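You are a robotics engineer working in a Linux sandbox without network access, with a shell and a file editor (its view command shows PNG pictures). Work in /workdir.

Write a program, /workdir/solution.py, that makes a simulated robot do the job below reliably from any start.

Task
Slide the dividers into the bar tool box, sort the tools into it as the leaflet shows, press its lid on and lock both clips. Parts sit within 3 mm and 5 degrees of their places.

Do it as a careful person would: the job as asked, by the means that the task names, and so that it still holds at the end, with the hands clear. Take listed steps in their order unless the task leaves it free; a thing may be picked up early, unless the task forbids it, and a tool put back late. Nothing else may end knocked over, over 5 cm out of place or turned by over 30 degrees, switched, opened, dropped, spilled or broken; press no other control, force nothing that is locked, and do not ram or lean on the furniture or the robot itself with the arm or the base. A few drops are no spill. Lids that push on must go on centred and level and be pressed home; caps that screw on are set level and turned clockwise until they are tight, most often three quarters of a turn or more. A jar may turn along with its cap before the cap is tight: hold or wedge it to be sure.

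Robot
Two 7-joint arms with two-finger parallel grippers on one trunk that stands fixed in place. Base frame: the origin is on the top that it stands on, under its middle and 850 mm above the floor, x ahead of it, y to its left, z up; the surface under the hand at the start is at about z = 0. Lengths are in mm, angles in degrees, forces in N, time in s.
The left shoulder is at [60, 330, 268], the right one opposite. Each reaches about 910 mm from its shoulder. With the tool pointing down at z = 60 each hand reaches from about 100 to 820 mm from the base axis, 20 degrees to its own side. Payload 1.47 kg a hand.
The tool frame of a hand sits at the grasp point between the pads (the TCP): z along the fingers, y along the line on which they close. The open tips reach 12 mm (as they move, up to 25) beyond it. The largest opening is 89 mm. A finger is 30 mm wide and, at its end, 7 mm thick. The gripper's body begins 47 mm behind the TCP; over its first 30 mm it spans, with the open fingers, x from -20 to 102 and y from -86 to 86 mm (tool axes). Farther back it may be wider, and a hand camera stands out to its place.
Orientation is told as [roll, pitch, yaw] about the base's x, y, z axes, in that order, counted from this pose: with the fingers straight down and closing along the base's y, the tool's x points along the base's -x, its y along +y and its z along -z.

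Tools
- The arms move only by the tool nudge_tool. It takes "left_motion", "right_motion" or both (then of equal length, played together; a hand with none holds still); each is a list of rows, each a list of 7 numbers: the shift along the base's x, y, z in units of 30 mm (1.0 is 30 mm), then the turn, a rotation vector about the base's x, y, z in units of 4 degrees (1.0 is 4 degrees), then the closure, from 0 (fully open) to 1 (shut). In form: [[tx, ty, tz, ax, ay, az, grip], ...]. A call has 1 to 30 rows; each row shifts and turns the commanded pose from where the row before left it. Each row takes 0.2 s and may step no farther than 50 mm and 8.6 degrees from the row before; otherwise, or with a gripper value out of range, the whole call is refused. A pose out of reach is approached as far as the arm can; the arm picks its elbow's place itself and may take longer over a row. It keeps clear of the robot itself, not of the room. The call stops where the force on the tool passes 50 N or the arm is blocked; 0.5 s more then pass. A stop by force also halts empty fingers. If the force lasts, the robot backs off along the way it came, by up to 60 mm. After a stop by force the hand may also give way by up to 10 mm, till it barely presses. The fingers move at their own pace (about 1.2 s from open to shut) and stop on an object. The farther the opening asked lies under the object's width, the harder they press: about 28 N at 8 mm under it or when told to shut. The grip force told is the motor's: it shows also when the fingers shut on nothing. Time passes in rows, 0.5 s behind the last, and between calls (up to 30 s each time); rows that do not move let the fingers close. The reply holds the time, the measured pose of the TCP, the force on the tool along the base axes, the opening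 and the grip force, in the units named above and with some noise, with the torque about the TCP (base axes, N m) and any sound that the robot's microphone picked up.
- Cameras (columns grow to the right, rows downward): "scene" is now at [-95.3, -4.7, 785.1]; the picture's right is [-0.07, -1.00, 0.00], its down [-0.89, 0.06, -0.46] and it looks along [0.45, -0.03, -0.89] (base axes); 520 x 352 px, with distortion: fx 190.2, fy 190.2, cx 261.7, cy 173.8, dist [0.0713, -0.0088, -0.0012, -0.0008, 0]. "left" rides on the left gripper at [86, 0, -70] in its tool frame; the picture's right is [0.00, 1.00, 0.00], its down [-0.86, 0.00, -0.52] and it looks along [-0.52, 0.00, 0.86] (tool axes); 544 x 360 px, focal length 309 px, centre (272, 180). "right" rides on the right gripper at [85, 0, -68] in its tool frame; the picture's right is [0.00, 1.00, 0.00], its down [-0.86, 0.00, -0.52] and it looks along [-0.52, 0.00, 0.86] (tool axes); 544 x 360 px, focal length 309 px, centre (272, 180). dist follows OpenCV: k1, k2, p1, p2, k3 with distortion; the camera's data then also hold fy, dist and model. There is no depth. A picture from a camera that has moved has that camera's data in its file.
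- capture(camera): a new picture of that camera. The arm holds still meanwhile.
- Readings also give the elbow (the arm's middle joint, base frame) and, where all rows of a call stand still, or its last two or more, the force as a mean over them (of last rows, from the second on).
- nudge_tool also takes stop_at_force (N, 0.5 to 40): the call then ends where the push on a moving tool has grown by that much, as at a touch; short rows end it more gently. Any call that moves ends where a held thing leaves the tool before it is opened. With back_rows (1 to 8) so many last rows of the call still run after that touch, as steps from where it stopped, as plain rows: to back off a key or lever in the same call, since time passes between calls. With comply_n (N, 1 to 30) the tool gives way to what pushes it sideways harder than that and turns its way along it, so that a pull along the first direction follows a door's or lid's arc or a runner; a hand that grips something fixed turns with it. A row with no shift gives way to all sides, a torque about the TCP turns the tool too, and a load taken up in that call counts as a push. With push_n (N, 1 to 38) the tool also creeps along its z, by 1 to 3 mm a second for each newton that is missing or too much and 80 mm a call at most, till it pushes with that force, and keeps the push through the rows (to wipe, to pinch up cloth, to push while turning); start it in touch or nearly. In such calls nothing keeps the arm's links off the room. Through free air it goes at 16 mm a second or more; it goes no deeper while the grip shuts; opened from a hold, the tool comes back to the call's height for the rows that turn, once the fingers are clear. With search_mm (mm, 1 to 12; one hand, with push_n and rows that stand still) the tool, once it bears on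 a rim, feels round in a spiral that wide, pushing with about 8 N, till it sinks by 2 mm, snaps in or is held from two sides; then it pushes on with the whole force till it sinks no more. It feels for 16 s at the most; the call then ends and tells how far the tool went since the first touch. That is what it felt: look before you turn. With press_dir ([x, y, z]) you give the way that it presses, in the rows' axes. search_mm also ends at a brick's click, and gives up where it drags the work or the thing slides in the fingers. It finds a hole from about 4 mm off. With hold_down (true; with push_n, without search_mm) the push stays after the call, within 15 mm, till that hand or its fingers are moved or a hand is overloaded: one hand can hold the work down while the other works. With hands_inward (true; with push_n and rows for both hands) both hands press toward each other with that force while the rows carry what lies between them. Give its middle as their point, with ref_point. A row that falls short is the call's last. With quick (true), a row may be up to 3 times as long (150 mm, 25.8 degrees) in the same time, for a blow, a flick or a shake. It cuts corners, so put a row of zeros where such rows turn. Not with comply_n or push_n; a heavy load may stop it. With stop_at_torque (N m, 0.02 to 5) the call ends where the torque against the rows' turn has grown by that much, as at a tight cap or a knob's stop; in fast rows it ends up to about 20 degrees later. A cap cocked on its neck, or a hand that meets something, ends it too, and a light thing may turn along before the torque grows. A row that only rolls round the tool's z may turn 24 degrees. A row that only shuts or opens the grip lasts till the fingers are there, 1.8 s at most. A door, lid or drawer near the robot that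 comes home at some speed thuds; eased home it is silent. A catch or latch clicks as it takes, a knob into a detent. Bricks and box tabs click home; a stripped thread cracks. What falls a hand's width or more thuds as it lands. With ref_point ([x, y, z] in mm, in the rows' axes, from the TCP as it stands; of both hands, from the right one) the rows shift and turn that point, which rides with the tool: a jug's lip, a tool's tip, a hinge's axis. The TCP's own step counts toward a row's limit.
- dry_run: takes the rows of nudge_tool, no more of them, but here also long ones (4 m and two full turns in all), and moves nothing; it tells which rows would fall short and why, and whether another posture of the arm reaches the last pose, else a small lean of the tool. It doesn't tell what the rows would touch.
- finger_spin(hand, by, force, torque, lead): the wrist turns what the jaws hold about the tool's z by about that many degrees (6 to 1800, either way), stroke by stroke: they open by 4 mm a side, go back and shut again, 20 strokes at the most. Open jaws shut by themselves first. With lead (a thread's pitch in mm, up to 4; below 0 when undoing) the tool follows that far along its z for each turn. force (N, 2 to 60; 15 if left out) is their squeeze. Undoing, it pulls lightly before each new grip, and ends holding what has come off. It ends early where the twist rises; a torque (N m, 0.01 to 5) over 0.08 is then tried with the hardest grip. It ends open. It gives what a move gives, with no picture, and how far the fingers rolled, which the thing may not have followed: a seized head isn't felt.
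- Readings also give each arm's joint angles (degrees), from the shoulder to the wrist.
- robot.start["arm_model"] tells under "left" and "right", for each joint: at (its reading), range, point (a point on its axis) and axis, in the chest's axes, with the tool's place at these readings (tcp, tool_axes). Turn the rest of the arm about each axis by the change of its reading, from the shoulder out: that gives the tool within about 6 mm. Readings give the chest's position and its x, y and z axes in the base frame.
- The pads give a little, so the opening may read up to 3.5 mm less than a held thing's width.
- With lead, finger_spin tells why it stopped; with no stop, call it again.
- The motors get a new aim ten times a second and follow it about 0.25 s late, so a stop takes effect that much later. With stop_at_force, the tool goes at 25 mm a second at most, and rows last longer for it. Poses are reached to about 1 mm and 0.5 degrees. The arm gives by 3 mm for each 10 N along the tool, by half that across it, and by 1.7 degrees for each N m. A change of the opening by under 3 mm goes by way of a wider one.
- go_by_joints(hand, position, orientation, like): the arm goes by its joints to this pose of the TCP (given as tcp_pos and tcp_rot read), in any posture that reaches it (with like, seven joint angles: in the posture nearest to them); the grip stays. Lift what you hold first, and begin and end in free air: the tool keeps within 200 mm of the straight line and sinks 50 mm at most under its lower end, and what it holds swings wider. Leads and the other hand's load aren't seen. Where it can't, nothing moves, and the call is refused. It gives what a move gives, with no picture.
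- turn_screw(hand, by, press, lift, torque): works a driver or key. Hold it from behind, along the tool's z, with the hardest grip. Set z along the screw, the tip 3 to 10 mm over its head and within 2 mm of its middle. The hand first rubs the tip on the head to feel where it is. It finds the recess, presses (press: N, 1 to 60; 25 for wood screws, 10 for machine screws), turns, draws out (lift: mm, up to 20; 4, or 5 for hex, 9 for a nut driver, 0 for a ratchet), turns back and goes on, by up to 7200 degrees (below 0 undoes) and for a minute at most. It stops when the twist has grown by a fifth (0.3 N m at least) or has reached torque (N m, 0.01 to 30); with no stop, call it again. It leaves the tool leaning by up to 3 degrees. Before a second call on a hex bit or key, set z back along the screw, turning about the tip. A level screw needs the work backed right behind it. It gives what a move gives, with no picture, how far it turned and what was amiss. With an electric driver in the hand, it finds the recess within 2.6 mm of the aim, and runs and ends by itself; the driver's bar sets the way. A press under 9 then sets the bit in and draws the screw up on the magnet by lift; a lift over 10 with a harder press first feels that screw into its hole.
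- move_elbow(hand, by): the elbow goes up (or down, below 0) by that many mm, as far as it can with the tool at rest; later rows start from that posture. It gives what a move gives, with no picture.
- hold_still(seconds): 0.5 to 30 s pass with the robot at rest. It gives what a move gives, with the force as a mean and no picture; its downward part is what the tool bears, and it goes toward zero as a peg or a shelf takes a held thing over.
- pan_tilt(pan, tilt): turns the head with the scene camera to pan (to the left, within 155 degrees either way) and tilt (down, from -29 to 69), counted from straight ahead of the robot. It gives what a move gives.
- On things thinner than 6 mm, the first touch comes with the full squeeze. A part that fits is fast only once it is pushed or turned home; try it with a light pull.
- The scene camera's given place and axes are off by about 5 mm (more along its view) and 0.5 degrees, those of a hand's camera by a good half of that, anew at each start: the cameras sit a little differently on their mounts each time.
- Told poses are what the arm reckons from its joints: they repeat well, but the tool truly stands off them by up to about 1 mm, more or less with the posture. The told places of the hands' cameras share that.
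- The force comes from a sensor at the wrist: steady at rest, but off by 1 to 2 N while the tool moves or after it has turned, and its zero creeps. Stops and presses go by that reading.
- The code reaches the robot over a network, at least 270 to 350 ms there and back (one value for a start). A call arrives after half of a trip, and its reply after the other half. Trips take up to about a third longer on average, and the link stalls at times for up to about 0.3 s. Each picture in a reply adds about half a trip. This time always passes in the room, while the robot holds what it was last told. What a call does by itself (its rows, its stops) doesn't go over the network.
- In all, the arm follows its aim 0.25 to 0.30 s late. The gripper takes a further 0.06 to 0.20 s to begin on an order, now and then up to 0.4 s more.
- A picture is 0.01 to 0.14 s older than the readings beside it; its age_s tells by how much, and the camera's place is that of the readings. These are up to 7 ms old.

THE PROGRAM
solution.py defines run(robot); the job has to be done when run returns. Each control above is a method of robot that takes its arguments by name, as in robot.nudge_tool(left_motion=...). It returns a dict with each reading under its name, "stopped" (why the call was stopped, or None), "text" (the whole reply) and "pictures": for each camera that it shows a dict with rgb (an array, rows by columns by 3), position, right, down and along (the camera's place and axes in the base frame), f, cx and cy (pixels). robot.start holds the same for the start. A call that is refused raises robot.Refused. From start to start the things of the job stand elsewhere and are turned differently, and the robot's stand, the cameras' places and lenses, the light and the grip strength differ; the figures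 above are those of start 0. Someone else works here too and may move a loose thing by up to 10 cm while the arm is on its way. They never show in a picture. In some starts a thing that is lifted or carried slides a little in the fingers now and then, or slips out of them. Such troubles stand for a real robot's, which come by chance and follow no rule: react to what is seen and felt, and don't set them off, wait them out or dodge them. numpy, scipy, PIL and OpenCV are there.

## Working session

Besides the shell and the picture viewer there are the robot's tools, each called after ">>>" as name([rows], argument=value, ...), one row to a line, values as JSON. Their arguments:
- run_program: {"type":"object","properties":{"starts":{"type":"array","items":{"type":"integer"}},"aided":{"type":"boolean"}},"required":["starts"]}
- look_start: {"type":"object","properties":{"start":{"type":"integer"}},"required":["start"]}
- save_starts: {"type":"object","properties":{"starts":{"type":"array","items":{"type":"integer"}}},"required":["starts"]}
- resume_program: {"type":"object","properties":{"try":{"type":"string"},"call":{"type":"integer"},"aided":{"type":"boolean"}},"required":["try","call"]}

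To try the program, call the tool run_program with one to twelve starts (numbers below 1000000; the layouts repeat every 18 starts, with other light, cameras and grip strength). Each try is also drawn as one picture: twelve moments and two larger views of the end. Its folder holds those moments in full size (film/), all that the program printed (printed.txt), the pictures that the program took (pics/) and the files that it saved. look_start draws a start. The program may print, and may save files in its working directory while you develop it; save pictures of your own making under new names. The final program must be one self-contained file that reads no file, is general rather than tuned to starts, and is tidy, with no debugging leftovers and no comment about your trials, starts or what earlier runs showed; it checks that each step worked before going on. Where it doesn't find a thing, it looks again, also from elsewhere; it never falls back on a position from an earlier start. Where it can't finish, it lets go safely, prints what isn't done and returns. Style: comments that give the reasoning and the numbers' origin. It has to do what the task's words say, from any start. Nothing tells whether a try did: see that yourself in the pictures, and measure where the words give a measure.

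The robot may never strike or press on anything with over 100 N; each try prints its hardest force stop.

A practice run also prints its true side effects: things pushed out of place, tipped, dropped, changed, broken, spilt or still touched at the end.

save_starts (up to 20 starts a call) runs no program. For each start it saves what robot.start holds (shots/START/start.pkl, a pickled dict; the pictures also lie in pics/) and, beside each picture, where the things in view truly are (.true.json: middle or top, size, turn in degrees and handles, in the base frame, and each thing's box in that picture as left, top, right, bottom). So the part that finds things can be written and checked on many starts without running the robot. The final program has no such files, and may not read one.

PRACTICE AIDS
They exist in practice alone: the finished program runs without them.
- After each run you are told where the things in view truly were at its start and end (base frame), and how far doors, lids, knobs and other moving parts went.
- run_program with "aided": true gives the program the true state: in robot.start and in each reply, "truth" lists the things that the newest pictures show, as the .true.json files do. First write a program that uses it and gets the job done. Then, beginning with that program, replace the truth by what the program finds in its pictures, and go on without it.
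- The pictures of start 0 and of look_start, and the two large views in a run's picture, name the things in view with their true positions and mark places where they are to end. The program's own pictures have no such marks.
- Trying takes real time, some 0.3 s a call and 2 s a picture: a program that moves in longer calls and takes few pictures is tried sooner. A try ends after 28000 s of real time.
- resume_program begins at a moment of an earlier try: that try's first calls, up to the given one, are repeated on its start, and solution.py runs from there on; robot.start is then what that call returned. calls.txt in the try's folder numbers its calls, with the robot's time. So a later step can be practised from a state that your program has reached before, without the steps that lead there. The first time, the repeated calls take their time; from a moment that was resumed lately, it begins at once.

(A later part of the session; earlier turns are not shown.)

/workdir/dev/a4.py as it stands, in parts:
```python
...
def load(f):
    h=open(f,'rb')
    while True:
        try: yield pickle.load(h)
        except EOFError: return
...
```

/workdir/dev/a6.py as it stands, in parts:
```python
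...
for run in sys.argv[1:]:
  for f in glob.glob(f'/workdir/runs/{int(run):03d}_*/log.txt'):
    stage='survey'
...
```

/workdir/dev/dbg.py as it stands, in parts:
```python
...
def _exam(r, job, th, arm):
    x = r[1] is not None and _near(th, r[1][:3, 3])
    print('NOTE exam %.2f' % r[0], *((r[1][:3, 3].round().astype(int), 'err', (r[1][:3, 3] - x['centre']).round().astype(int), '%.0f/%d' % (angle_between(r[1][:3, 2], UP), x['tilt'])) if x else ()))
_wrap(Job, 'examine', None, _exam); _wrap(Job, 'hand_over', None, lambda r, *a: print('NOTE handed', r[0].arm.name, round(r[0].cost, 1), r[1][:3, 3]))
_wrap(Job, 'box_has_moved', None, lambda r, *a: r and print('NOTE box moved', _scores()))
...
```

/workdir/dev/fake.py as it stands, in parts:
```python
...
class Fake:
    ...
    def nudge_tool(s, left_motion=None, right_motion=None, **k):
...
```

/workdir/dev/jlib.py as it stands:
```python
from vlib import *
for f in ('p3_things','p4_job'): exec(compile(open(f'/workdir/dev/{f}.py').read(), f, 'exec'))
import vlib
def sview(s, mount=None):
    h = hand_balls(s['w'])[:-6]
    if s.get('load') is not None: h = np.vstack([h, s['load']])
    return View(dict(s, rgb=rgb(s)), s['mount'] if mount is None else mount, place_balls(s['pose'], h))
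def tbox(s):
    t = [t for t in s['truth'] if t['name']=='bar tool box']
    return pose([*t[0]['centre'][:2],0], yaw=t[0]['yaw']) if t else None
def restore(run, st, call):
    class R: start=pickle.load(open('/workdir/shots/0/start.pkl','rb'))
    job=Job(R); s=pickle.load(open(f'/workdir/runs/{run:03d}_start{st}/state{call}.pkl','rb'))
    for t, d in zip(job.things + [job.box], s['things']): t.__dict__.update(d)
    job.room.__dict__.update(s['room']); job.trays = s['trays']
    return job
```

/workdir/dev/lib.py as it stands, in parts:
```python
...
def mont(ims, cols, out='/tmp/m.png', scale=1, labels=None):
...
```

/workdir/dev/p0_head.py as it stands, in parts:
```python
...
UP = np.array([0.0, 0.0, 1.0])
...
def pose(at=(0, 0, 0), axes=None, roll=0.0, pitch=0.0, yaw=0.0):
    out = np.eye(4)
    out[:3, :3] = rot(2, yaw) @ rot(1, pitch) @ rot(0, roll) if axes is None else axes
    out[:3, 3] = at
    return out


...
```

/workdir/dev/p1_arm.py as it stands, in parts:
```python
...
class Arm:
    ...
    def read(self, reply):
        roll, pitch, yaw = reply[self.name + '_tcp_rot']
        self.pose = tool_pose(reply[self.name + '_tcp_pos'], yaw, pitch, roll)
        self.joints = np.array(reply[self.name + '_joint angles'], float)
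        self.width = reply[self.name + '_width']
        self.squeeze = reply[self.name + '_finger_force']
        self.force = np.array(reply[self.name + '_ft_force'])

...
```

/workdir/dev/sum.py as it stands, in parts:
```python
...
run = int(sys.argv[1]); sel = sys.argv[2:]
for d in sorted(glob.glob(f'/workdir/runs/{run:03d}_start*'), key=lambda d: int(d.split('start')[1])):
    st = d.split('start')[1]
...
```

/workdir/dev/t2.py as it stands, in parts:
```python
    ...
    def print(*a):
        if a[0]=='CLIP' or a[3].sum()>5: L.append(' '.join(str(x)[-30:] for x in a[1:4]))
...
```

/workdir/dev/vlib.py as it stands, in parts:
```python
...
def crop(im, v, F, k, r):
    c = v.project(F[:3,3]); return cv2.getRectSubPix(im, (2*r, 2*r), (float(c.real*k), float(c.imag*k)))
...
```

>>> run_program(starts=[36,38,42,37,39,41,45], aided=true)

```text
start 36: the program ran to its end; ended at 1116 s after 577 calls; force stops 0; side effects: none; picture: runs/037_start36/film.png
truly, at the start (base frame, mm): bar tool box middle [333.0, -66.0, 43.0], turned -90.0 degrees; long divider middle [345.0, 371.0, 34.0], turned 0.0 degrees; cross divider middle [420.0, 331.0, 34.0], turned 0.0 degrees; cross divider middle [270.0, 331.0, 34.0], turned 0.0 degrees; short divider middle [250.0, 291.0, 34.0], turned 0.0 degrees; sticker roll middle [270.0, 237.0, 26.0], turned -90.0 degrees; spare charger middle [511.0, 55.0, 29.0], turned 47.0 degrees; cased whisk middle [564.0, 282.0, 53.0], turned -8.0 degrees; straw bundle middle [336.0, -253.0, 15.0], turned -5.0 degrees; straw bundle middle [319.0, -290.0, 15.0], turned -5.0 degrees; small measuring cup middle [87.0, 31.0, 24.0], turned -180.0 degrees; small measuring cup middle [301.0, 447.0, 24.0], turned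 71.0 degrees; small measuring cup middle [461.0, 136.0, 30.0], turned -79.0 degrees; tool box lid middle [314.0, -410.0, 24.0], turned -5.0 degrees; left lid clip middle [333.0, 73.0, 58.0], turned to 149.5 degrees (shut 0.0, open 150.0); right lid clip middle [333.0, -204.0, 58.0], turned to 149.5 degrees (shut 0.0, open 150.0)
truly, at the end (base frame, mm): bar tool box middle [331.0, -61.0, 43.0], turned -90.0 degrees; long divider middle [372.0, -60.0, 32.0], turned -90.0 degrees; cross divider middle [306.0, -20.0, 32.0], turned 0.0 degrees; cross divider middle [306.0, -101.0, 32.0], turned 0.0 degrees; short divider middle [306.0, 21.0, 32.0], turned 90.0 degrees; sticker roll middle [272.0, 22.0, 24.0], turned 86.0 degrees; spare charger middle [338.0, 21.0, 33.0], turned 90.0 degrees; cased whisk middle [306.0, -142.0, 31.0], turned 91.0 degrees; straw bundle middle [336.0, -253.0, 15.0], turned -5.0 degrees; straw bundle middle [319.0, -290.0, 15.0], turned -5.0 degrees; small measuring cup middle [303.0, -61.0, 56.0], turned -125.0 degrees; small measuring cup middle [303.0, -61.0, 42.0], turned -55.0 degrees; small measuring cup middle [302.0, -60.0, 28.0], turned -42.0 degrees; tool box lid middle [314.0, -410.0, 24.0], turned -5.0 degrees; left lid clip middle [331.0, 78.0, 58.0], turned to 150.0 degrees (shut 0.0, open 150.0); right lid clip middle [330.0, -199.0, 58.0], turned to 150.0 degrees (shut 0.0, open 150.0)
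truly, parts that move: left lid clip turns from 0 (shut) to 150 (open) degrees: 149.5 at the start, 149.5 to 150 on the way, 150 at the end; right lid clip turns from 0 (shut) to 150 (open) degrees: 149.5 at the start, 149.5 to 150 on the way, 150 at the end; left bench drawer slides from 0 (shut) to 340 (open) mm: 0 at the start, 0 to 0 on the way, 0 at the end; middle bench drawer slides from 0 (shut) to 340 (open) mm: 0 at the start, 0 to 0 on the way, 0 at the end
CRASH Traceback (most recent call last):
  File "solution.py", line 2347, in run
    _run(spy)
    ~~~~^^^^^
  File "solution.py", line 2234, in run
    job.do()
    ~~~~~~^^
  File "solution.py", line 2384, in do
    raise RuntimeError('done')
RuntimeError: done

start 38: the program ran to its end; ended at 1975 s after 968 calls; force stops 0; side effects: none; picture: runs/037_start38/film.png
truly, at the start (base frame, mm): bar tool box middle [310.0, -167.0, 43.0], turned -84.0 degrees; long divider middle [357.0, 286.0, 34.0], turned 1.0 degrees; cross divider middle [432.0, 247.0, 34.0], turned 1.0 degrees; cross divider middle [282.0, 245.0, 34.0], turned 1.0 degrees; short divider middle [262.0, 205.0, 34.0], turned 1.0 degrees; sticker roll middle [146.0, 170.0, 20.0], turned -56.0 degrees; spare charger middle [101.0, -58.0, 29.0], turned -84.0 degrees; cased whisk middle [377.0, 183.0, 59.0], turned 7.0 degrees; straw bundle middle [326.0, -348.0, 15.0], turned -1.0 degrees; straw bundle middle [312.0, -385.0, 15.0], turned -1.0 degrees; small measuring cup middle [273.0, 53.0, 30.0], turned 41.0 degrees; small measuring cup middle [477.0, 52.0, 30.0], turned -110.0 degrees; small measuring cup middle [507.0, -116.0, 24.0], turned 1.0 degrees; tool box lid middle [316.0, -505.0, 24.0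], turned -1.0 degrees; left lid clip middle [295.0, -29.0, 58.0], turned to 149.5 degrees (shut 0.0, open 150.0); right lid clip middle [325.0, -304.0, 58.0], turned to 149.5 degrees (shut 0.0, open 150.0)
truly, at the end (base frame, mm): bar tool box middle [309.0, -168.0, 43.0], turned -84.0 degrees; long divider middle [351.0, -164.0, 32.0], turned -84.0 degrees; cross divider middle [280.0, -131.0, 32.0], turned 6.0 degrees; cross divider middle [288.0, -211.0, 32.0], turned 6.0 degrees; short divider middle [173.0, 31.0, 2.0], turned -27.0 degrees; sticker roll middle [242.0, -94.0, 24.0], turned -13.0 degrees; spare charger middle [310.0, -88.0, 33.0], turned -84.0 degrees; cased whisk middle [363.0, 199.0, 33.0], turned -8.0 degrees; straw bundle middle [367.0, -163.0, 13.0], turned 97.0 degrees; straw bundle middle [389.0, -160.0, 13.0], turned 96.0 degrees; small measuring cup middle [286.0, -171.0, 42.0], turned -12.0 degrees; small measuring cup middle [286.0, -172.0, 28.0], turned -161.0 degrees; small measuring cup middle [286.0, -172.0, 56.0], turned -118.0 degrees; tool box lid middle [314.0, -331.0, 81.0], turned 49.0 degrees; right tool tray middle [317.0, -469.0, 5.0], turned -91.0 degrees; water pitcher lid middle [616.0, 388.0, 288.0], turned -111.0 degrees
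truly, parts that move: left lid clip turns from 0 (shut) to 150 (open) degrees: 149.5 at the start, 149.5 to 150 on the way, 150 at the end; right lid clip turns from 0 (shut) to 150 (open) degrees: 149.5 at the start, 149.5 to 149.7 on the way, 149.7 at the end; middle bench drawer slides from 0 (shut) to 340 (open) mm: 0 at the start, 0 to 0 on the way, 0 at the end; pocket scale tare key slides from 0 (shut) to 2 (open) mm: -0 at the start, -0 to -0 on the way, -0 at the end
CRASH Traceback (most recent call last):
  File "solution.py", line 2347, in run
    _run(spy)
    ~~~~^^^^^
  File "solution.py", line 2234, in run
    job.do()
    ~~~~~~^^
  File "solution.py", line 2384, in do
    raise RuntimeError('done')
RuntimeError: done

start 42: the program ran to its end; ended at 1335 s after 689 calls; force stops 0; side effects: none; picture: runs/037_start42/film.png
truly, at the start (base frame, mm): bar tool box middle [356.0, -80.0, 43.0], turned -15.0 degrees; long divider middle [345.0, 371.0, 34.0], turned 0.0 degrees; cross divider middle [420.0, 331.0, 34.0], turned 0.0 degrees; cross divider middle [270.0, 331.0, 34.0], turned 0.0 degrees; short divider middle [250.0, 291.0, 34.0], turned 0.0 degrees; sticker roll middle [350.0, 276.0, 26.0], turned -2.0 degrees; spare charger middle [316.0, 89.0, 29.0], turned 60.0 degrees; cased whisk middle [568.0, 266.0, 53.0], turned 127.0 degrees; straw bundle middle [350.0, -247.0, 15.0], turned -1.0 degrees; straw bundle middle [335.0, -285.0, 15.0], turned -1.0 degrees; small measuring cup middle [220.0, 96.0, 24.0], turned 177.0 degrees; small measuring cup middle [125.0, 123.0, 24.0], turned 35.0 degrees; small measuring cup middle [470.0, 147.0, 30.0], turned -166.0 degrees; tool box lid middle [339.0, -405.0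, 24.0], turned -1.0 degrees; right lid clip middle [490.0, -116.0, 58.0], turned to 149.6 degrees (shut 0.0, open 150.0); water pitcher lid middle [616.0, 488.0, 288.0], turned -111.0 degrees
truly, at the end (base frame, mm): bar tool box middle [352.0, -82.0, 43.0], turned -15.0 degrees; long divider middle [362.0, -42.0, 32.0], turned -15.0 degrees; cross divider middle [306.0, -96.0, 32.0], turned -104.0 degrees; cross divider middle [385.0, -116.0, 32.0], turned -104.0 degrees; short divider middle [308.0, 199.0, 8.0], turned 6.0 degrees; sticker roll middle [259.0, -118.0, 24.0], turned -17.0 degrees; spare charger middle [277.0, -53.0, 33.0], turned -15.0 degrees; cased whisk middle [425.0, -127.0, 31.0], turned 165.0 degrees; straw bundle middle [367.0, -25.0, 13.0], turned -15.0 degrees; straw bundle middle [372.0, -6.0, 13.0], turned -15.0 degrees; small measuring cup middle [346.0, -106.0, 42.0], turned 17.0 degrees; small measuring cup middle [345.0, -106.0, 56.0], turned -114.0 degrees; small measuring cup middle [346.0, -106.0, 28.0], turned -92.0 degrees; tool box lid middle [352.0, -82.0, 97.0], turned -15.0 degrees; right lid clip middle [486.0, -118.0, 58.0], turned to 150.0 degrees (shut 0.0, open 150.0); left lid clip middle [218.0, -47.0, 58.0], turned to 150.0 degrees (shut 0.0, open 150.0)
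truly, parts that move: right lid clip turns from 0 (shut) to 150 (open) degrees: 149.6 at the start, 149.6 to 150 on the way, 150 at the end; left lid clip turns from 0 (shut) to 150 (open) degrees: 149.6 at the start, 149.6 to 150 on the way, 150 at the end; left bench drawer slides from 0 (shut) to 340 (open) mm: 0 at the start, 0 to 0 on the way, 0 at the end; middle bench drawer slides from 0 (shut) to 340 (open) mm: 0 at the start, 0 to 0 on the way, 0 at the end
CRASH Traceback (most recent call last):
  File "solution.py", line 2347, in run
    _run(spy)
    ~~~~^^^^^
  File "solution.py", line 2234, in run
    job.do()
    ~~~~~~^^
  File "solution.py", line 2384, in do
    raise RuntimeError('done')
RuntimeError: done

start 37: the program ran to its end; ended at 374 s after 181 calls; force stops 0; side effects: none; picture: runs/037_start37/film.png
truly, at the start (base frame, mm): bar tool box middle [243.0, -99.0, 43.0], turned -4.0 degrees; long divider middle [345.0, 371.0, 34.0], turned 0.0 degrees; cross divider middle [420.0, 331.0, 34.0], turned 0.0 degrees; cross divider middle [270.0, 331.0, 34.0], turned 0.0 degrees; short divider middle [250.0, 291.0, 34.0], turned 0.0 degrees; sticker roll middle [116.0, 70.0, 20.0], turned 76.0 degrees; spare charger middle [267.0, 152.0, 35.0], turned -72.0 degrees; cased whisk middle [279.0, 489.0, 53.0], turned 59.0 degrees; straw bundle middle [433.0, -101.0, 9.0], turned -93.0 degrees; straw bundle middle [368.0, -292.0, 15.0], turned -4.0 degrees; small measuring cup middle [99.0, 206.0, 24.0], turned -113.0 degrees; small measuring cup middle [386.0, 55.0, 24.0], turned -8.0 degrees; small measuring cup middle [424.0, 237.0, 30.0], turned -102.0 degrees; tool box lid middle [365.0, -412.0, 24.0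], turned -4.0 degrees; right lid clip middle [381.0, -109.0, 58.0], turned to 149.6 degrees (shut 0.0, open 150.0); left tool tray middle [345.0, 255.0, 10.0], turned -90.0 degrees
truly, at the end (base frame, mm): bar tool box middle [243.0, -99.0, 43.0], turned -4.0 degrees; long divider middle [312.0, 281.0, 32.0], turned 14.0 degrees; cross divider middle [420.0, 331.0, 34.0], turned 0.0 degrees; cross divider middle [270.0, 331.0, 34.0], turned 0.0 degrees; short divider middle [250.0, 292.0, 34.0], turned 0.0 degrees; sticker roll middle [116.0, 70.0, 20.0], turned 76.0 degrees; spare charger middle [267.0, 152.0, 35.0], turned -72.0 degrees; cased whisk middle [279.0, 489.0, 53.0], turned 59.0 degrees; straw bundle middle [433.0, -101.0, 9.0], turned -93.0 degrees; straw bundle middle [368.0, -292.0, 15.0], turned -4.0 degrees; small measuring cup middle [99.0, 206.0, 24.0], turned -113.0 degrees; small measuring cup middle [386.0, 55.0, 24.0], turned -8.0 degrees; small measuring cup middle [425.0, 237.0, 30.0], turned -104.0 degrees; tool box lid middle [365.0, -412.0, 24.0], turned -4.0 degrees; water pitcher lid middle [616.0, 488.0, 288.0], turned -111.0 degrees
truly, parts that move: right lid clip turns from 0 (shut) to 150 (open) degrees: 149.6 at the start, 149.6 to 149.6 on the way, 149.6 at the end; left lid clip turns from 0 (shut) to 150 (open) degrees: 149.6 at the start, 149.6 to 149.6 on the way, 149.6 at the end
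CRASH Traceback (most recent call last):
  File "solution.py", line 2347, in run
    _run(spy)
    ~~~~^^^^^
  File "solution.py", line 2234, in run
    job.do()
    ~~~~~~^^
  File "solution.py", line 2384, in do
    raise RuntimeError('done')
RuntimeError: done

start 39: the program ran to its end; ended at 2060 s after 1049 calls; force stops 0; side effects: none; picture: runs/037_start39/film.png
truly, at the start (base frame, mm): bar tool box middle [310.0, -175.0, 43.0], turned -176.0 degrees; long divider middle [345.0, 271.0, 34.0], turned 0.0 degrees; cross divider middle [420.0, 231.0, 34.0], turned 0.0 degrees; cross divider middle [270.0, 231.0, 34.0], turned 0.0 degrees; short divider middle [250.0, 191.0, 34.0], turned 0.0 degrees; sticker roll middle [270.0, 137.0, 26.0], turned -90.0 degrees; spare charger middle [232.0, 364.0, 29.0], turned -30.0 degrees; cased whisk middle [437.0, 137.0, 59.0], turned 158.0 degrees; straw bundle middle [342.0, -348.0, 15.0], turned -11.0 degrees; straw bundle middle [321.0, -383.0, 15.0], turned -11.0 degrees; small measuring cup middle [223.0, 47.0, 30.0], turned -72.0 degrees; small measuring cup middle [371.0, -4.0, 24.0], turned -60.0 degrees; small measuring cup middle [466.0, 35.0, 30.0], turned 135.0 degrees; tool box lid middle [305.0, -502.0, 24.0], turned -11.0 degrees; left lid clip middle [448.0, -164.0, 58.0], turned to 149.6 degrees (shut 0.0, open 150.0); left tool tray middle [345.0, 155.0, 10.0], turned -90.0 degrees
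truly, at the end (base frame, mm): bar tool box middle [299.0, -170.0, 43.0], turned -171.0 degrees; long divider middle [305.0, -211.0, 32.0], turned 9.0 degrees; cross divider middle [335.0, -139.0, 32.0], turned 99.0 degrees; cross divider middle [245.0, 67.0, 13.0], turned -24.0 degrees; short divider middle [375.0, -132.0, 32.0], turned 10.0 degrees; sticker roll middle [379.0, -95.0, 24.0], turned 129.0 degrees; spare charger middle [380.0, -165.0, 33.0], turned -172.0 degrees; cased whisk middle [449.0, 120.0, 59.0], turned 143.0 degrees; straw bundle middle [342.0, -348.0, 15.0], turned -11.0 degrees; straw bundle middle [321.0, -383.0, 15.0], turned -11.0 degrees; small measuring cup middle [82.0, 131.0, 22.0], turned -84.0 degrees; small measuring cup middle [371.0, -4.0, 24.0], turned -60.0 degrees; small measuring cup middle [295.0, -145.0, 28.0], turned 72.0 degrees; tool box lid middle [305.0, -502.0, 24.0], turned -11.0 degrees; right tool tray middle [311.0, -467.0, 5.0], turned -101.0 degrees; water pitcher lid middle [616.0, 388.0, 288.0], turned -111.0 degrees
truly, parts that move: left lid clip turns from 0 (shut) to 150 (open) degrees: 149.6 at the start, 149.6 to 150 on the way, 150 at the end; right lid clip turns from 0 (shut) to 150 (open) degrees: 149.6 at the start, 149.6 to 150 on the way, 150 at the end; left bench drawer slides from 0 (shut) to 340 (open) mm: 0 at the start, 0 to 0 on the way, 0 at the end; middle bench drawer slides from 0 (shut) to 340 (open) mm: 0 at the start, 0 to 0 on the way, 0 at the end
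CRASH =goal[:3, 3].tolist(),
                                    orientation=angles.tolist(), like=joints.tolist())
  File "solution.py", line 2256, in call
    if s.n > MAXCALLS: raise RuntimeError('too many calls')
                       ^^^^^^^^^^^^^^^^^^^^^^^^^^^^^^^^^^^^
RuntimeError: too many calls

start 41: the program ran to its end; ended at 2000 s after 997 calls; force stops 0; side effects: none; picture: runs/037_start41/film.png
truly, at the start (base frame, mm): bar tool box middle [358.0, -161.0, 43.0], turned -95.0 degrees; long divider middle [345.0, 271.0, 34.0], turned 0.0 degrees; cross divider middle [420.0, 231.0, 34.0], turned 0.0 degrees; cross divider middle [270.0, 231.0, 34.0], turned 0.0 degrees; short divider middle [250.0, 191.0, 34.0], turned 0.0 degrees; sticker roll middle [79.0, -128.0, 20.0], turned -57.0 degrees; spare charger middle [502.0, -154.0, 29.0], turned 119.0 degrees; cased whisk middle [568.0, 166.0, 53.0], turned -149.0 degrees; straw bundle middle [339.0, -355.0, 15.0], turned 3.0 degrees; straw bundle middle [327.0, -394.0, 15.0], turned 3.0 degrees; small measuring cup middle [109.0, 60.0, 24.0], turned -146.0 degrees; small measuring cup middle [316.0, 360.0, 24.0], turned -93.0 degrees; small measuring cup middle [462.0, 36.0, 30.0], turned -40.0 degrees; tool box lid middle [340.0, -514.0, 24.0], turned 3.0 degrees; right lid clip middle [346.0, -299.0, 58.0], turned to 149.6 degrees (shut 0.0, open 150.0); left lid clip middle [370.0, -23.0, 58.0], turned to 149.6 degrees (shut 0.0, open 150.0)
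truly, at the end (base frame, mm): bar tool box middle [355.0, -164.0, 43.0], turned -95.0 degrees; long divider middle [397.0, -167.0, 32.0], turned 85.0 degrees; cross divider middle [333.0, -121.0, 32.0], turned -5.0 degrees; cross divider middle [327.0, -202.0, 32.0], turned -5.0 degrees; short divider middle [337.0, -82.0, 32.0], turned -95.0 degrees; sticker roll middle [305.0, -77.0, 24.0], turned 55.0 degrees; spare charger middle [370.0, -83.0, 33.0], turned 85.0 degrees; cased whisk middle [323.0, -243.0, 31.0], turned -94.0 degrees; straw bundle middle [354.0, -491.0, 26.0], turned -5.0 degrees; straw bundle middle [435.0, -168.0, 13.0], turned -95.0 degrees; small measuring cup middle [330.0, -161.0, 56.0], turned 148.0 degrees; small measuring cup middle [331.0, -160.0, 28.0], turned 28.0 degrees; small measuring cup middle [331.0, -161.0, 42.0], turned -109.0 degrees; tool box lid middle [340.0, -514.0, 24.0], turned 3.0 degrees; right tool tray middle [338.0, -478.0, 5.0], turned -87.0 degrees; water pitcher lid middle [616.0, 388.0, 288.0], turned -111.0 degrees
truly, parts that move: right lid clip turns from 0 (shut) to 150 (open) degrees: 149.6 at the start, 149.6 to 150 on the way, 150 at the end; left lid clip turns from 0 (shut) to 150 (open) degrees: 149.6 at the start, 149.6 to 150 on the way, 150 at the end; middle bench drawer slides from 0 (shut) to 340 (open) mm: 0 at the start, 0 to 0 on the way, 0 at the end; left bench drawer slides from 0 (shut) to 340 (open) mm: 0 at the start, 0 to 0 on the way, 0 at the end
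CRASH Traceback (most recent call last):
  File "solution.py", line 2347, in run
    _run(spy)
    ~~~~^^^^^
  File "solution.py", line 2234, in run
    job.do()
    ~~~~~~^^
  File "solution.py", line 2384, in do
    raise RuntimeError('done')
RuntimeError: done

start 45: the program ran to its end; ended at 356 s after 174 calls; force stops 0; side effects: none; picture: runs/037_start45/film.png
truly, at the start (base frame, mm): bar tool box middle [379.0, -60.0, 43.0], turned 18.0 degrees; long divider middle [364.0, 355.0, 34.0], turned -3.0 degrees; cross divider middle [437.0, 311.0, 34.0], turned -3.0 degrees; cross divider middle [287.0, 319.0, 34.0], turned -3.0 degrees; short divider middle [265.0, 280.0, 34.0], turned -3.0 degrees; sticker roll middle [22.0, 197.0, 20.0], turned -141.0 degrees; spare charger middle [353.0, 444.0, 29.0], turned 155.0 degrees; cased whisk middle [135.0, 104.0, 53.0], turned -67.0 degrees; straw bundle middle [385.0, -243.0, 15.0], turned -2.0 degrees; straw bundle middle [370.0, -280.0, 15.0], turned -2.0 degrees; small measuring cup middle [248.0, 147.0, 30.0], turned -113.0 degrees; small measuring cup middle [343.0, 142.0, 30.0], turned -88.0 degrees; small measuring cup middle [444.0, 224.0, 30.0], turned -150.0 degrees; tool box lid middle [372.0, -401.0, 24.0], turned -2.0 degrees; water pitcher lid middle [616.0, 488.0, 288.0], turned -111.0 degrees; right lid clip middle [511.0, -17.0, 58.0], turned to 149.6 degrees (shut 0.0, open 150.0)
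truly, at the end (base frame, mm): bar tool box middle [379.0, -60.0, 43.0], turned 18.0 degrees; long divider middle [364.0, 332.0, 34.0], turned -2.0 degrees; cross divider middle [437.0, 312.0, 34.0], turned -3.0 degrees; cross divider middle [287.0, 320.0, 34.0], turned -3.0 degrees; short divider middle [265.0, 281.0, 34.0], turned -3.0 degrees; sticker roll middle [22.0, 197.0, 20.0], turned -141.0 degrees; spare charger middle [353.0, 444.0, 29.0], turned 155.0 degrees; cased whisk middle [135.0, 104.0, 53.0], turned -67.0 degrees; straw bundle middle [385.0, -243.0, 15.0], turned -2.0 degrees; straw bundle middle [370.0, -280.0, 15.0], turned -2.0 degrees; small measuring cup middle [248.0, 147.0, 30.0], turned -113.0 degrees; small measuring cup middle [343.0, 142.0, 30.0], turned -88.0 degrees; small measuring cup middle [444.0, 224.0, 30.0], turned -150.0 degrees; tool box lid middle [372.0, -401.0, 24.0], turned -2.0 degrees; water pitcher lid middle [616.0, 488.0, 288.0], turned -111.0 degrees
truly, parts that move: right lid clip turns from 0 (shut) to 150 (open) degrees: 149.6 at the start, 149.6 to 149.6 on the way, 149.6 at the end; left lid clip turns from 0 (shut) to 150 (open) degrees: 149.6 at the start, 149.6 to 149.6 on the way, 149.6 at the end
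CRASH Traceback (most recent call last):
  File "solution.py", line 2347, in run
    _run(spy)
    ~~~~^^^^^
  File "solution.py", line 2234, in run
    job.do()
    ~~~~~~^^
  File "solution.py", line 2384, in do
    raise RuntimeError('done')
RuntimeError: done
```

```bash
cd /workdir/dev; cat > sumd.py <<'E'
#!/usr/bin/env python3
# sumd.py RUN [starts]: compact view of drop runs; only steps with trouble
import sys, glob, re
run = int(sys.argv[1]); sel = sys.argv[2:]
for d in sorted(glob.glob(f'/workdir/runs/{run:03d}_start*')):
    st = d.split('start')[1]
    if sel and st not in sel: continue
    ok = []
    for part in open(d + '/log.txt').read().split('\nSTEP ')[1:]:
        L = part.split('\n'); name = re.sub(r' cpu.*', '', L[0]).replace(' call ', '#').replace(' divider', ''); C = []
        if 'RAISE' not in part: continue
        if 'GAVE UP' not in part and 'too many' not in part: ok.append(name + '(%d)' % part.count('RAISE')); continue
        for l in L:
            l = re.sub(r'\s+', ' ', l).replace('[ ', '[')
            if l.startswith('NOTE exam'): C.append('e' + l[11:].replace(' err ', ''))
            elif l.startswith('RAISE'): C.append('!' + ' '.join(l.split()[2:8]))
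            elif l.startswith(' left') and float(l.split()[1]) > 5.5: C.append('L' + l.split()[1])
            elif l.startswith('CHOOSE'): C.append('C' + ' '.join(l.split()[-6:]).replace('divider ', '').replace('grasp ', ''))
            elif l.startswith('NOTE handed'): C.append('handed')
        D = list(dict.fromkeys(C)); print(st, name, '|'.join(x + (f' x{C.count(x)}' if C.count(x) > 1 else '') for x in D)[:650])
    print('==', st, 'ok:', *ok)
E
chmod +x sumd.py; ./sumd.py 37
```

```text
== 36 ok: long#46(1) charger#177(2) sticker roll#265(3) whisk#526(3)
37 long#45 Cleft 4.2 0.0 3|Cleft 4.3 0.0 3|!it slipped out of the left|e.57 [313 290 17][1 9 -15] 72/36|e.00 x3|!the long divider is nowhere to x2
== 37 ok:
38 short#119 Cright 2.2 1.2 3|Cright 2.4 1.2 3|!it slipped out of the right|e.80 [201 -12 2][0 1 0] 90/90|!no hand can get at the|Cleft 6.9 1.4 54.3 RELAY|e.97 [192 -8 2][1 0 0] 90/90|Cleft 4.7 1.4 54.3 RELAY|!the fingers closed to 37.2 mm|Cright 5.0 1.4 54.3 RELAY x2|e.88 [189 -5 2][-1 1 0] 90/90|Cleft 4.4 1.4 54.3 RELAY x2|e.96 [192 -6 2][2 0 0] 90/90|!the fingers closed to 0.0 mm x6|Cright 4.7 1.4 54.3 RELAY|e.91 [188 -3 2][-1 0 0] 90/90|Cright 3.8 1.4 54.3 RELAY|Cright 6.8 1.4 54.3 RELAY|e.97 [192 -5 2][0 0 0] 90/90|Cright 4.1 1.4 54.3 RELAY|Cright 6.7 1.4 54.3 RELAY|e.93 [178 13 2][-1 1 0] 90/90|Cright 7.4 1.4 54.3 RELAY x2|!the fingers closed to 5.2
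38 whisk#538 Cwhisk left 0.3 0.0 53.2 x2|!it slipped out of the left|e.44 [364 199 33][1 0 0] 90/90 x2|e.00 x18|e.29 [284 -374 33][-79 -573 0] 90/90|!the whisk is nowhere to be x2|e.45 [364 199 33][1 0 0] 90/90|e.53 [282 -172 108][-81 -371 76] 180/90|Cleft 7.6 0 53.2 RELAY|e.33 [295 -174 108][-68 -373 76] 0/90|e.34 [229 -76 56][-134 -275 24] 0/90|e.40 [591 -224 57][228 -423 24] 16/90|e.30 [601 -239 52][238 -438 20] 0/90
38 lid#824 Clid right 0.5 0.0 14 x2|!it slipped out of the right|e.00 x7|!the lid is nowhere to be x2
== 38 ok: charger#377(1)
39 right cross#162 Cleft 4.3 1.3 13 x2|!it slipped out of the left|e.00 x7|!the right cross divider is nowhere x2|e.45 [364 -357 40][15 -208 8] 170/0
39 cup 1#679 C1 left 0.2 0.0 51.5|e.78 [169 171 25][-1 1 2] 72/74|e.35 [282 50 32][-89 54 8] 90/0|e.38 [203 85 32][33 -85 9] 90/74|e.00 x3|Cleft 16.2 1.2 51.5 RELAY|!it slipped out of the left|e.37 [226 77 32][144 -54 10] 90/74|e.39 [207 84 32][125 -47 10] 90/74|e.66 [382 -116 61][11 -112 37] 174/0|e.44 [220 -258 45][-151 -254 21] 87/0|e.51 [374 -107 83][3 -103 59] 161/0|Cleft 29.9 1.2 51.5 RELAY|e.65 [386 -115 59][15 -111 35] 180/0|Cleft 27.5 1.2 51.5 RELAY|!the fingers closed to 45.1 mm|Cleft 30.5 1.2 51.5 RELAY|e.62 [379 -100 59][8 -96 35] 180/0|Cleft 31.0 0.0 51.5 RELAY|L35.1|!it was not where it had x5|Cright 31.3 0.0 51.5 RELAY|e.64 [378 -101 59][7 
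39 cup 2#959 C2 left 0.9 0.0 51.5|C2 left 1.5 0.0 51.5|!it is not to be seen|e.42 [208 84 29][126 -47 7] 85/74|e.43 [205 82 25][123 -49 3] 94/74|e.36 [273 56 32][-98 60 8] 90/0
== 39 ok: long#45(1) left cross#98(1) short#312(5) charger#430(4) sticker roll#617(1)
41 black straws#795 Cstraws right 8.2 3.8 19.2|Cstraws right 8.4 3.8 19.2|!it slipped out of the right|!it is not to be seen|e.00 x12|!the right camera cannot be brought x4|e.40 [589 -222 9][154 -54 -4] 0/120|e.35 [594 -153 31][159 15 18] 1/120|!the left camera cannot be brought|!the black straws is nowhere to x2|e.36 [638 -221 27][203 -53 14] 4/120|e.29 [642 -127 9][207 41 -4] 0/120|e.36 [592 -220 9][157 -52 -4] 0/120
== 41 ok: left cross#71(1) right cross#114(1) short#165(1) charger#222(2) sticker roll#354(1) cup 1#419(2) cup 2#492(2) cup 3#563(2) white straws#746(1)
42 short#113 Cright 2.6 1.3 3 x2|!it slipped out of the right|e.98 [251 207 8][-1 0 0] 90/90|Cright 2.9 1.4 54.3 RELAY|e.97 [253 206 8][1 -1 0] 90/90|Cright 3.0 1.4 54.3 RELAY|!the fingers closed to 0.0 mm x9|Cright 3.1 1.4 54.3 RELAY x2|e.95 [253 208 8][1 0 0] 90/90|Cright 4.4 1.4 54.3 RELAY|e.97 [255 232 8][2 0 0] 90/90|Cright 7.5 1.4 54.3 RELAY|Cright 8.4 1.4 54.3 RELAY|e.96 [255 232 8][2 -1 0] 90/90|Cright 8.2 1.4 54.3 RELAY|Cright 9.7 1.4 54.3 RELAY x2|e.98 [240 219 8][1 -1 0] 90/90|Cright 9.6 1.4 54.3 RELAY|e.97 [240 239 8][1 0 0] 90/90|Cright 11.4 1.4 54.3 RELAY|Cright 14.4 1.4 54.3 RELAY|e.96 [238 237 8][2 -1 0] 90/90|Cright 15.2 1.4 54.3 RELAY|Cr
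== 42 ok: cup 1#372(1) cup 3#498(1) lid#646(1)
45 long#45 Cleft 3.5 0.0 3|Cleft 3.7 0.0 3|!it slipped out of the left|e.55 [366 324 34][2 -8 0] 0/19|!the long divider is nowhere to x2|e.00
== 45 ok:
```

```bash
cd /workdir/dev; cat > /tmp/q.py <<'E'
import sys; sys.path.insert(0,'/workdir/dev')
from jlib import *
ims=[];L=[]
for st,key,c,after in ((37,'long',(312,281,32),0),(45,'long',(364,332,34),0),(38,'whisk',(363,199,33),0),(38,'lid',(314,-331,81),0),(39,'right',(245,67,13),0),(39,'cup 1',(82,131,22),720)):
    S=[s for s in load(37,st) if s['tag'].startswith('hunt '+key) and s['call']>after]; s=S[0]; v=sview(s)
    ims.append(crop(cv2.resize(rgb(s),None,fx=1.3,fy=1.3),v,pose(c),1.3,170)); L.append(f"{st} {s['tag']} {s['call']}")
mont(ims,3,labels=L)
E
python3 /tmp/q.py; grep -n "closed to" -B4 ../runs/037_start42/log.txt | head -6 | cut -c1-200;  grep -n "STEP short" -A70 ../runs/037_start41/log.txt | grep -B3 -m1 "w=5[34]" | cut -c1-200; grep -n "closed to" -B2 ../runs/037_start38/log.txt | head -8 | cut -c1-200; grep -h "press_dir': \[-0.0,-0.0,-1.0\]" ../runs/037_start42/log.txt | head -3 | cut -c1-200
```

```text
201-   #151 go_by r  t=292.4 [283.4,205.1,141.9] [-0.1,-0.1,177.7] F[-0.2,0.4,-0.1] T[-0.06,-0.03,0.01] w=65.9/0.1 q[56,26,13,97,-7,57,74]
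202-   #152 nudge r  d=[-0.3,-0.2,-71.4] t=293.9 [283.2,204.8,72.0] [0.0,0.0,177.8] F[0.4,0.5,-0.2] T[-0.06,0.02,0.0] w=65.9/0.0
203-   #153 nudge r {'stop_at_force': 4} d=[-0.1,0.1,-43.5] t=296.6 [282.9,204.6,27.7] [0.0,0.2,177.8] F[-0.2,0.2,0.2] T[-0.02,-0.03,0.0] w=65.9/0.0
204-   #154 nudge r  d=[0.0,0.0,0.0] t=299.3 [284.1,206.0,32.6] [-0.1,0.1,178.0] F[-0.3,-1.8,8.0] T[-0.02,0.01,0.02] w=0.0/21.7
205:RAISE Trouble the fingers closed to 0.0 mm instead of 54.3
206-   #155 nudge r  d=[0.0,0.0,0.0] t=301.8 [284.0,206.2,32.7] [-0.1,0.0,178.0] F[-0.1,0.2,-0.1] T[-0.02,-0.02,0.0] w=66.4/0.0
262-   #197 go_by r  t=399.6 [238.2,113.5,142.5] [0.0,-0.1,-153.4] F[-0.1,-0.1,0.2] T[0.01,-0.03,-0.01] w=66.1/0.1 q[50,8,18,123,-3,50,44]
263-   #198 nudge r  d=[0.2,0.3,-72.0] t=401.1 [238.4,114.3,70.4] [0.0,-0.1,-153.3] F[-0.1,0.0,-0.2] T[-0.02,-0.02,0.0] w=66.1/0.0
264-   #199 nudge r {'stop_at_force': 4} d=[-0.0,-0.5,-41.9] t=403.8 [238.7,113.1,28.0] [0.0,-0.1,-153.3] F[-0.1,0.4,-0.1] T[-0.05,-0.02,0.01] w=66.1/0.1
265-   #200 nudge r  d=[0.0,0.0,0.0] t=406.0 [238.7,113.1,28.4] [0.0,-0.1,-153.3] F[-0.2,0.2,0.1] T[-0.02,-0.01,0.01] w=54.7/26.6
222-   #169 nudge l {'stop_at_force': 4} d=[0.6,0.2,-42.0] t=346.6 [163.7,-16.6,21.9] [0.1,-0.2,-164.4] F[0.0,-0.1,0.2] T[0.01,0.01,0.0] w=65.5/0.0
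223-   #170 nudge l  d=[0.0,0.0,0.0] t=348.9 [165.2,-20.4,30.9] [-0.3,0.1,-164.7] F[-0.3,1.5,18.9] T[0.67,0.05,-0.01] w=37.2/23.1
224:RAISE Trouble the fingers closed to 37.2 mm instead of 54.3
225-   #171 nudge l  d=[0.0,0.0,0.0] t=351.7 [165.2,-21.3,34.3] [-0.8,0.4,-164.5] F[0.2,0.1,-0.1] T[-0.01,0.03,0.0] w=66.0/0.1
226-   #172 nudge l  d=[0.0,0.0,152.6] t=353.9 [163.5,-17.1,174.7] [0.1,-0.2,-164.5] F[0.3,-0.1,-0.4] T[0.01,0.04,-0.01] w=66.0/0.0
227:short divider: the fingers closed to 37.2 mm instead of 54.3
--
261-   #199 nudge l {'stop_at_force': 4} d=[0.3,1.0,-42.1] t=414.9 [162.0,-12.1,22.7] [-0.2,0.3,-168.8] F[0.1,0.0,0.1] T[0.0,0.01,0.0] w=66.0/0.0
   #194 nudge r {'push_n': 2.5,'press_dir': [-0.0,-0.0,-1.0]} d=[0.0,0.0,0.0] t=379.1 [254.3,232.3,32.6] [0.0,-0.1,180.0] F[0.7,0.2,2.4] T[0.0,-0.03,0.0] w=0.0/21.4
   #195 nudge r {'push_n': 2.5,'press_dir': [-0.0,-0.0,-1.0]} d=[-17.8,-17.8,0.0] t=381.8 [236.6,214.3,32.8] [0.0,-0.2,180.0] F[0.3,0.1,0.9] T[0.02,0.01,-0.01] w=0.0/22.0
   #254 nudge r {'push_n': 2.4,'press_dir': [-0.0,-0.0,-1.0]} d=[0.0,0.0,0.0] t=498.4 [237.1,258.4,32.8] [-0.1,0.0,119.8] F[-0.4,-1.2,2.6] T[-0.02,-0.01,0.0] w=0.0/21.7
```

View /tmp/m.png

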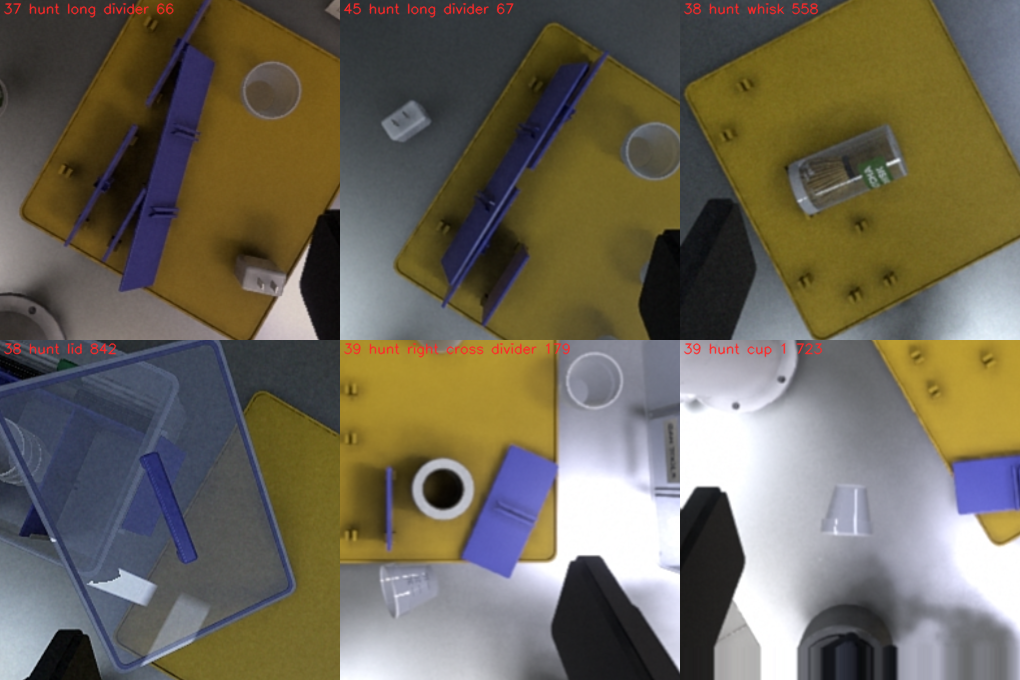

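```bash
cd /workdir/dev; cat > ../solution.py <<'E'
import numpy as np
def run(robot):
    st={'c':1-66/89}
    def go(dz=0,w=None,n=1,tag='',**k):
        if w is not None: st['c']=1-w/89
        o=robot.nudge_tool(right_motion=[[0,0,dz/30/n,0,0,0,st['c']]]*n,**k)
        t=[(x['centre'],x['tilt']) for x in o.get('truth',[]) if x['name']=='short divider']
        st['z']=o['right_tcp_pos'][2]
        if tag: print(tag,o['right_tcp_pos'][2],o['right_ft_force'][2],o['right_width'],o['right_finger_force'],t)
        return o
    go(tag='start')
    go(w=63); go(-6,n=3,stop_at_force=2,tag='touch'); z0=st['z']
    for up,w in ((0,51),(1,51),(2,51),(0,46),(0,0),(1,0)):
        go(z0+up-st['z'],n=4); go(w=w,tag=f'up{up} close{w}'); z=st['z']
        go(25,n=3,tag='  lifted'); go(z+1-st['z'],n=4); go(w=63)
E
sed -n 150,156p ../runs/037_start42/calls.txt
```

```text
150 290.1 s go_by_joints
151 292.4 s go_by_joints
152 293.9 s nudge_tool
153 296.6 s nudge_tool
154 299.3 s nudge_tool
155 301.8 s nudge_tool
156 304.0 s nudge_tool
```

>>> resume_program(try="037_start42", call=153, aided=true)

```text
start 42: the program ran to its end; ended at 350 s after 33 calls; force stops 0; side effects: none; picture: runs/038_start42/film.png
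truly, at the start (base frame, mm): bar tool box middle [356.0, -80.0, 43.0], turned -15.0 degrees; long divider middle [345.0, 371.0, 34.0], turned 0.0 degrees; cross divider middle [420.0, 331.0, 34.0], turned 0.0 degrees; cross divider middle [270.0, 331.0, 34.0], turned 0.0 degrees; short divider middle [250.0, 291.0, 34.0], turned 0.0 degrees; sticker roll middle [350.0, 276.0, 26.0], turned -2.0 degrees; spare charger middle [316.0, 89.0, 29.0], turned 60.0 degrees; cased whisk middle [568.0, 266.0, 53.0], turned 127.0 degrees; straw bundle middle [350.0, -247.0, 15.0], turned -1.0 degrees; straw bundle middle [335.0, -285.0, 15.0], turned -1.0 degrees; small measuring cup middle [220.0, 96.0, 24.0], turned 177.0 degrees; small measuring cup middle [125.0, 123.0, 24.0], turned 35.0 degrees; small measuring cup middle [470.0, 147.0, 30.0], turned -166.0 degrees; tool box lid middle [339.0, -405.0, 24.0], turned -1.0 degrees; right lid clip middle [490.0, -116.0, 58.0], turned to 149.6 degrees (shut 0.0, open 150.0); water pitcher lid middle [616.0, 488.0, 288.0], turned -111.0 degrees
truly, at the end (base frame, mm): bar tool box middle [354.0, -85.0, 43.0], turned -15.0 degrees; long divider middle [364.0, -45.0, 32.0], turned -15.0 degrees; cross divider middle [308.0, -99.0, 32.0], turned -105.0 degrees; cross divider middle [386.0, -119.0, 32.0], turned -105.0 degrees; short divider middle [252.0, 239.0, 8.0], turned 0.0 degrees; sticker roll middle [350.0, 276.0, 26.0], turned -1.0 degrees; spare charger middle [316.0, 89.0, 29.0], turned 60.0 degrees; cased whisk middle [568.0, 266.0, 53.0], turned 127.0 degrees; straw bundle middle [350.0, -247.0, 15.0], turned -1.0 degrees; straw bundle middle [335.0, -285.0, 15.0], turned -1.0 degrees; small measuring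 cup middle [220.0, 96.0, 24.0], turned 177.0 degrees; small measuring cup middle [125.0, 123.0, 24.0], turned 35.0 degrees; small measuring cup middle [470.0, 147.0, 30.0], turned -166.0 degrees; tool box lid middle [339.0, -405.0, 24.0], turned -1.0 degrees; left tool tray middle [345.0, 255.0, 10.0], turned -90.0 degrees; left lid clip middle [220.0, -49.0, 58.0], turned to 149.7 degrees (shut 0.0, open 150.0)
truly, parts that move: right lid clip turns from 0 (shut) to 150 (open) degrees: 149.6 at the start, 149.6 to 149.7 on the way, 149.7 at the end; left lid clip turns from 0 (shut) to 150 (open) degrees: 149.6 at the start, 149.6 to 149.7 on the way, 149.7 at the end
start 27.9 0.1 65.9 0.0 [([252.0, 207.0, 8.0], 90)]
touch 26.1 0.5 62.7 0.5 [([252.0, 207.0, 7.0], 90)]
up0 close51 30.0 5.0 52.5 6.0 [([252.0, 208.0, 8.0], 88)]
  lifted 35.9 0.7 49.9 0.0 [([252.0, 208.0, 8.0], 90)]
up1 close51 29.7 3.9 52.5 4.7 [([252.0, 208.0, 9.0], 86)]
  lifted 36.4 0.7 50.4 0.0 [([252.0, 208.0, 8.0], 90)]
up2 close51 30.3 2.6 51.5 2.1 [([252.0, 206.0, 8.0], 90)]
  lifted 53.5 -0.1 50.4 0.0 [([252.0, 205.0, 8.0], 90)]
up0 close46 31.0 6.0 47.2 4.9 [([252.0, 209.0, 8.0], 88)]
  lifted 36.0 -0.2 45.6 0.0 [([251.0, 209.0, 8.0], 90)]
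up0 close0 32.3 10.7 0.0 22.1 [([253.0, 227.0, 7.0], 90)]
  lifted 38.3 1.5 0.0 22.4 [([252.0, 225.0, 8.0], 90)]
up1 close0 32.5 8.6 0.0 22.3 [([253.0, 226.0, 7.0], 90)]
  lifted 37.2 0.0 0.0 22.3 [([252.0, 225.0, 8.0], 90)]
```

```bash
cd /workdir/dev; cat > ../solution.py <<'E'
import numpy as np
def run(robot):
    st={'c':1-66/89}
    def go(dz=0,w=None,n=1,tag='',dx=0,ay=0,**k):
        if w is not None: st['c']=1-w/89
        o=robot.nudge_tool(right_motion=[[dx/30/n,0,dz/30/n,0,ay/4/n,0,st['c']]]*n,**k)
        t=[(x['centre'],x['tilt']) for x in o.get('truth',[]) if x['name']=='short divider']
        st['z']=o['right_tcp_pos'][2]
        if tag: print(tag,o['right_tcp_pos'],o['right_ft_force'][2],o['right_width'],o['right_finger_force'],t)
        return o
    go(w=61); p=0; go(20,n=2,dx=-25)
    for pitch in (15,30,45,58):
        go(dx=-22*(np.sin(np.radians(pitch))-np.sin(np.radians(p))),ay=-(pitch-p),n=3); p=pitch
        go(-30,n=15,stop_at_force=2,tag=f'touch {pitch}'); z0=st['z']
        for up,w in ((.7,48),):
            go(z0+up-st['z'],n=4); go(w=w,tag=f' close'); z=st['z']
            go(15,n=3,tag='  lifted'); go(z+1-st['z'],n=4); go(w=61)
        go(20,n=2)
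E
```

```text
(no output)
```

>>> resume_program(try="037_start42", call=153, aided=true)

```text
start 42: the program ran to its end; ended at 355 s after 34 calls; force stops 0; side effects: none; picture: runs/039_start42/film.png
truly, at the start (base frame, mm): bar tool box middle [356.0, -80.0, 43.0], turned -15.0 degrees; long divider middle [345.0, 371.0, 34.0], turned 0.0 degrees; cross divider middle [420.0, 331.0, 34.0], turned 0.0 degrees; cross divider middle [270.0, 331.0, 34.0], turned 0.0 degrees; short divider middle [250.0, 291.0, 34.0], turned 0.0 degrees; sticker roll middle [350.0, 276.0, 26.0], turned -2.0 degrees; spare charger middle [316.0, 89.0, 29.0], turned 60.0 degrees; cased whisk middle [568.0, 266.0, 53.0], turned 127.0 degrees; straw bundle middle [350.0, -247.0, 15.0], turned -1.0 degrees; straw bundle middle [335.0, -285.0, 15.0], turned -1.0 degrees; small measuring cup middle [220.0, 96.0, 24.0], turned 177.0 degrees; small measuring cup middle [125.0, 123.0, 24.0], turned 35.0 degrees; small measuring cup middle [470.0, 147.0, 30.0], turned -166.0 degrees; tool box lid middle [339.0, -405.0, 24.0], turned -1.0 degrees; right lid clip middle [490.0, -116.0, 58.0], turned to 149.6 degrees (shut 0.0, open 150.0); water pitcher lid middle [616.0, 488.0, 288.0], turned -111.0 degrees
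truly, at the end (base frame, mm): bar tool box middle [354.0, -85.0, 43.0], turned -15.0 degrees; long divider middle [364.0, -45.0, 32.0], turned -15.0 degrees; cross divider middle [308.0, -99.0, 32.0], turned -105.0 degrees; cross divider middle [386.0, -119.0, 32.0], turned -105.0 degrees; short divider middle [252.0, 205.0, 8.0], turned -2.0 degrees; sticker roll middle [350.0, 276.0, 26.0], turned -1.0 degrees; spare charger middle [316.0, 89.0, 29.0], turned 60.0 degrees; cased whisk middle [568.0, 266.0, 53.0], turned 127.0 degrees; straw bundle middle [350.0, -247.0, 15.0], turned -1.0 degrees; straw bundle middle [335.0, -285.0, 15.0], turned -1.0 degrees; small measuring cup middle [220.0, 96.0, 24.0], turned 177.0 degrees; small measuring cup middle [125.0, 123.0, 24.0], turned 35.0 degrees; small measuring cup middle [470.0, 147.0, 30.0], turned -166.0 degrees; tool box lid middle [339.0, -405.0, 24.0], turned -1.0 degrees; left tool tray middle [345.0, 255.0, 10.0], turned -90.0 degrees; left lid clip middle [220.0, -49.0, 58.0], turned to 149.7 degrees (shut 0.0, open 150.0)
truly, parts that move: right lid clip turns from 0 (shut) to 150 (open) degrees: 149.6 at the start, 149.6 to 149.6 on the way, 149.6 at the end; left lid clip turns from 0 (shut) to 150 (open) degrees: 149.7 at the start, 149.7 to 149.7 on the way, 149.7 at the end
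touch 15 [252.2, 205.0, 29.6] 0.7 61.1 0.3 [([252.0, 207.0, 7.0], 90)]
 close [252.3, 205.2, 31.2] 2.4 54.7 21.7 [([252.0, 206.0, 8.0], 90)]
  lifted [252.5, 204.0, 45.5] -0.2 54.7 21.7 [([252.0, 205.0, 22.0], 90)]
touch 30 [252.5, 204.8, 29.4] 0.8 60.8 0.3 [([252.0, 205.0, 7.0], 90)]
 close [252.2, 204.6, 31.0] 0.5 54.7 21.2 [([252.0, 206.0, 8.0], 90)]
  lifted [252.2, 204.5, 45.0] 0.1 54.7 21.9 [([252.0, 205.0, 22.0], 90)]
touch 45 [252.1, 204.3, 29.6] 0.7 60.8 0.1 [([252.0, 205.0, 7.0], 90)]
 close [251.9, 204.4, 30.9] 2.4 54.7 21.7 [([252.0, 205.0, 7.0], 90)]
  lifted [252.5, 203.7, 45.4] -0.2 54.7 21.8 [([253.0, 205.0, 22.0], 90)]
touch 58 [252.2, 204.2, 29.5] 0.8 60.8 0.5 [([252.0, 205.0, 7.0], 90)]
 close [252.2, 204.2, 30.9] 2.7 54.7 22.3 [([252.0, 205.0, 8.0], 90)]
  lifted [252.1, 204.6, 45.1] -0.1 54.7 21.4 [([252.0, 205.0, 22.0], 90)]
```

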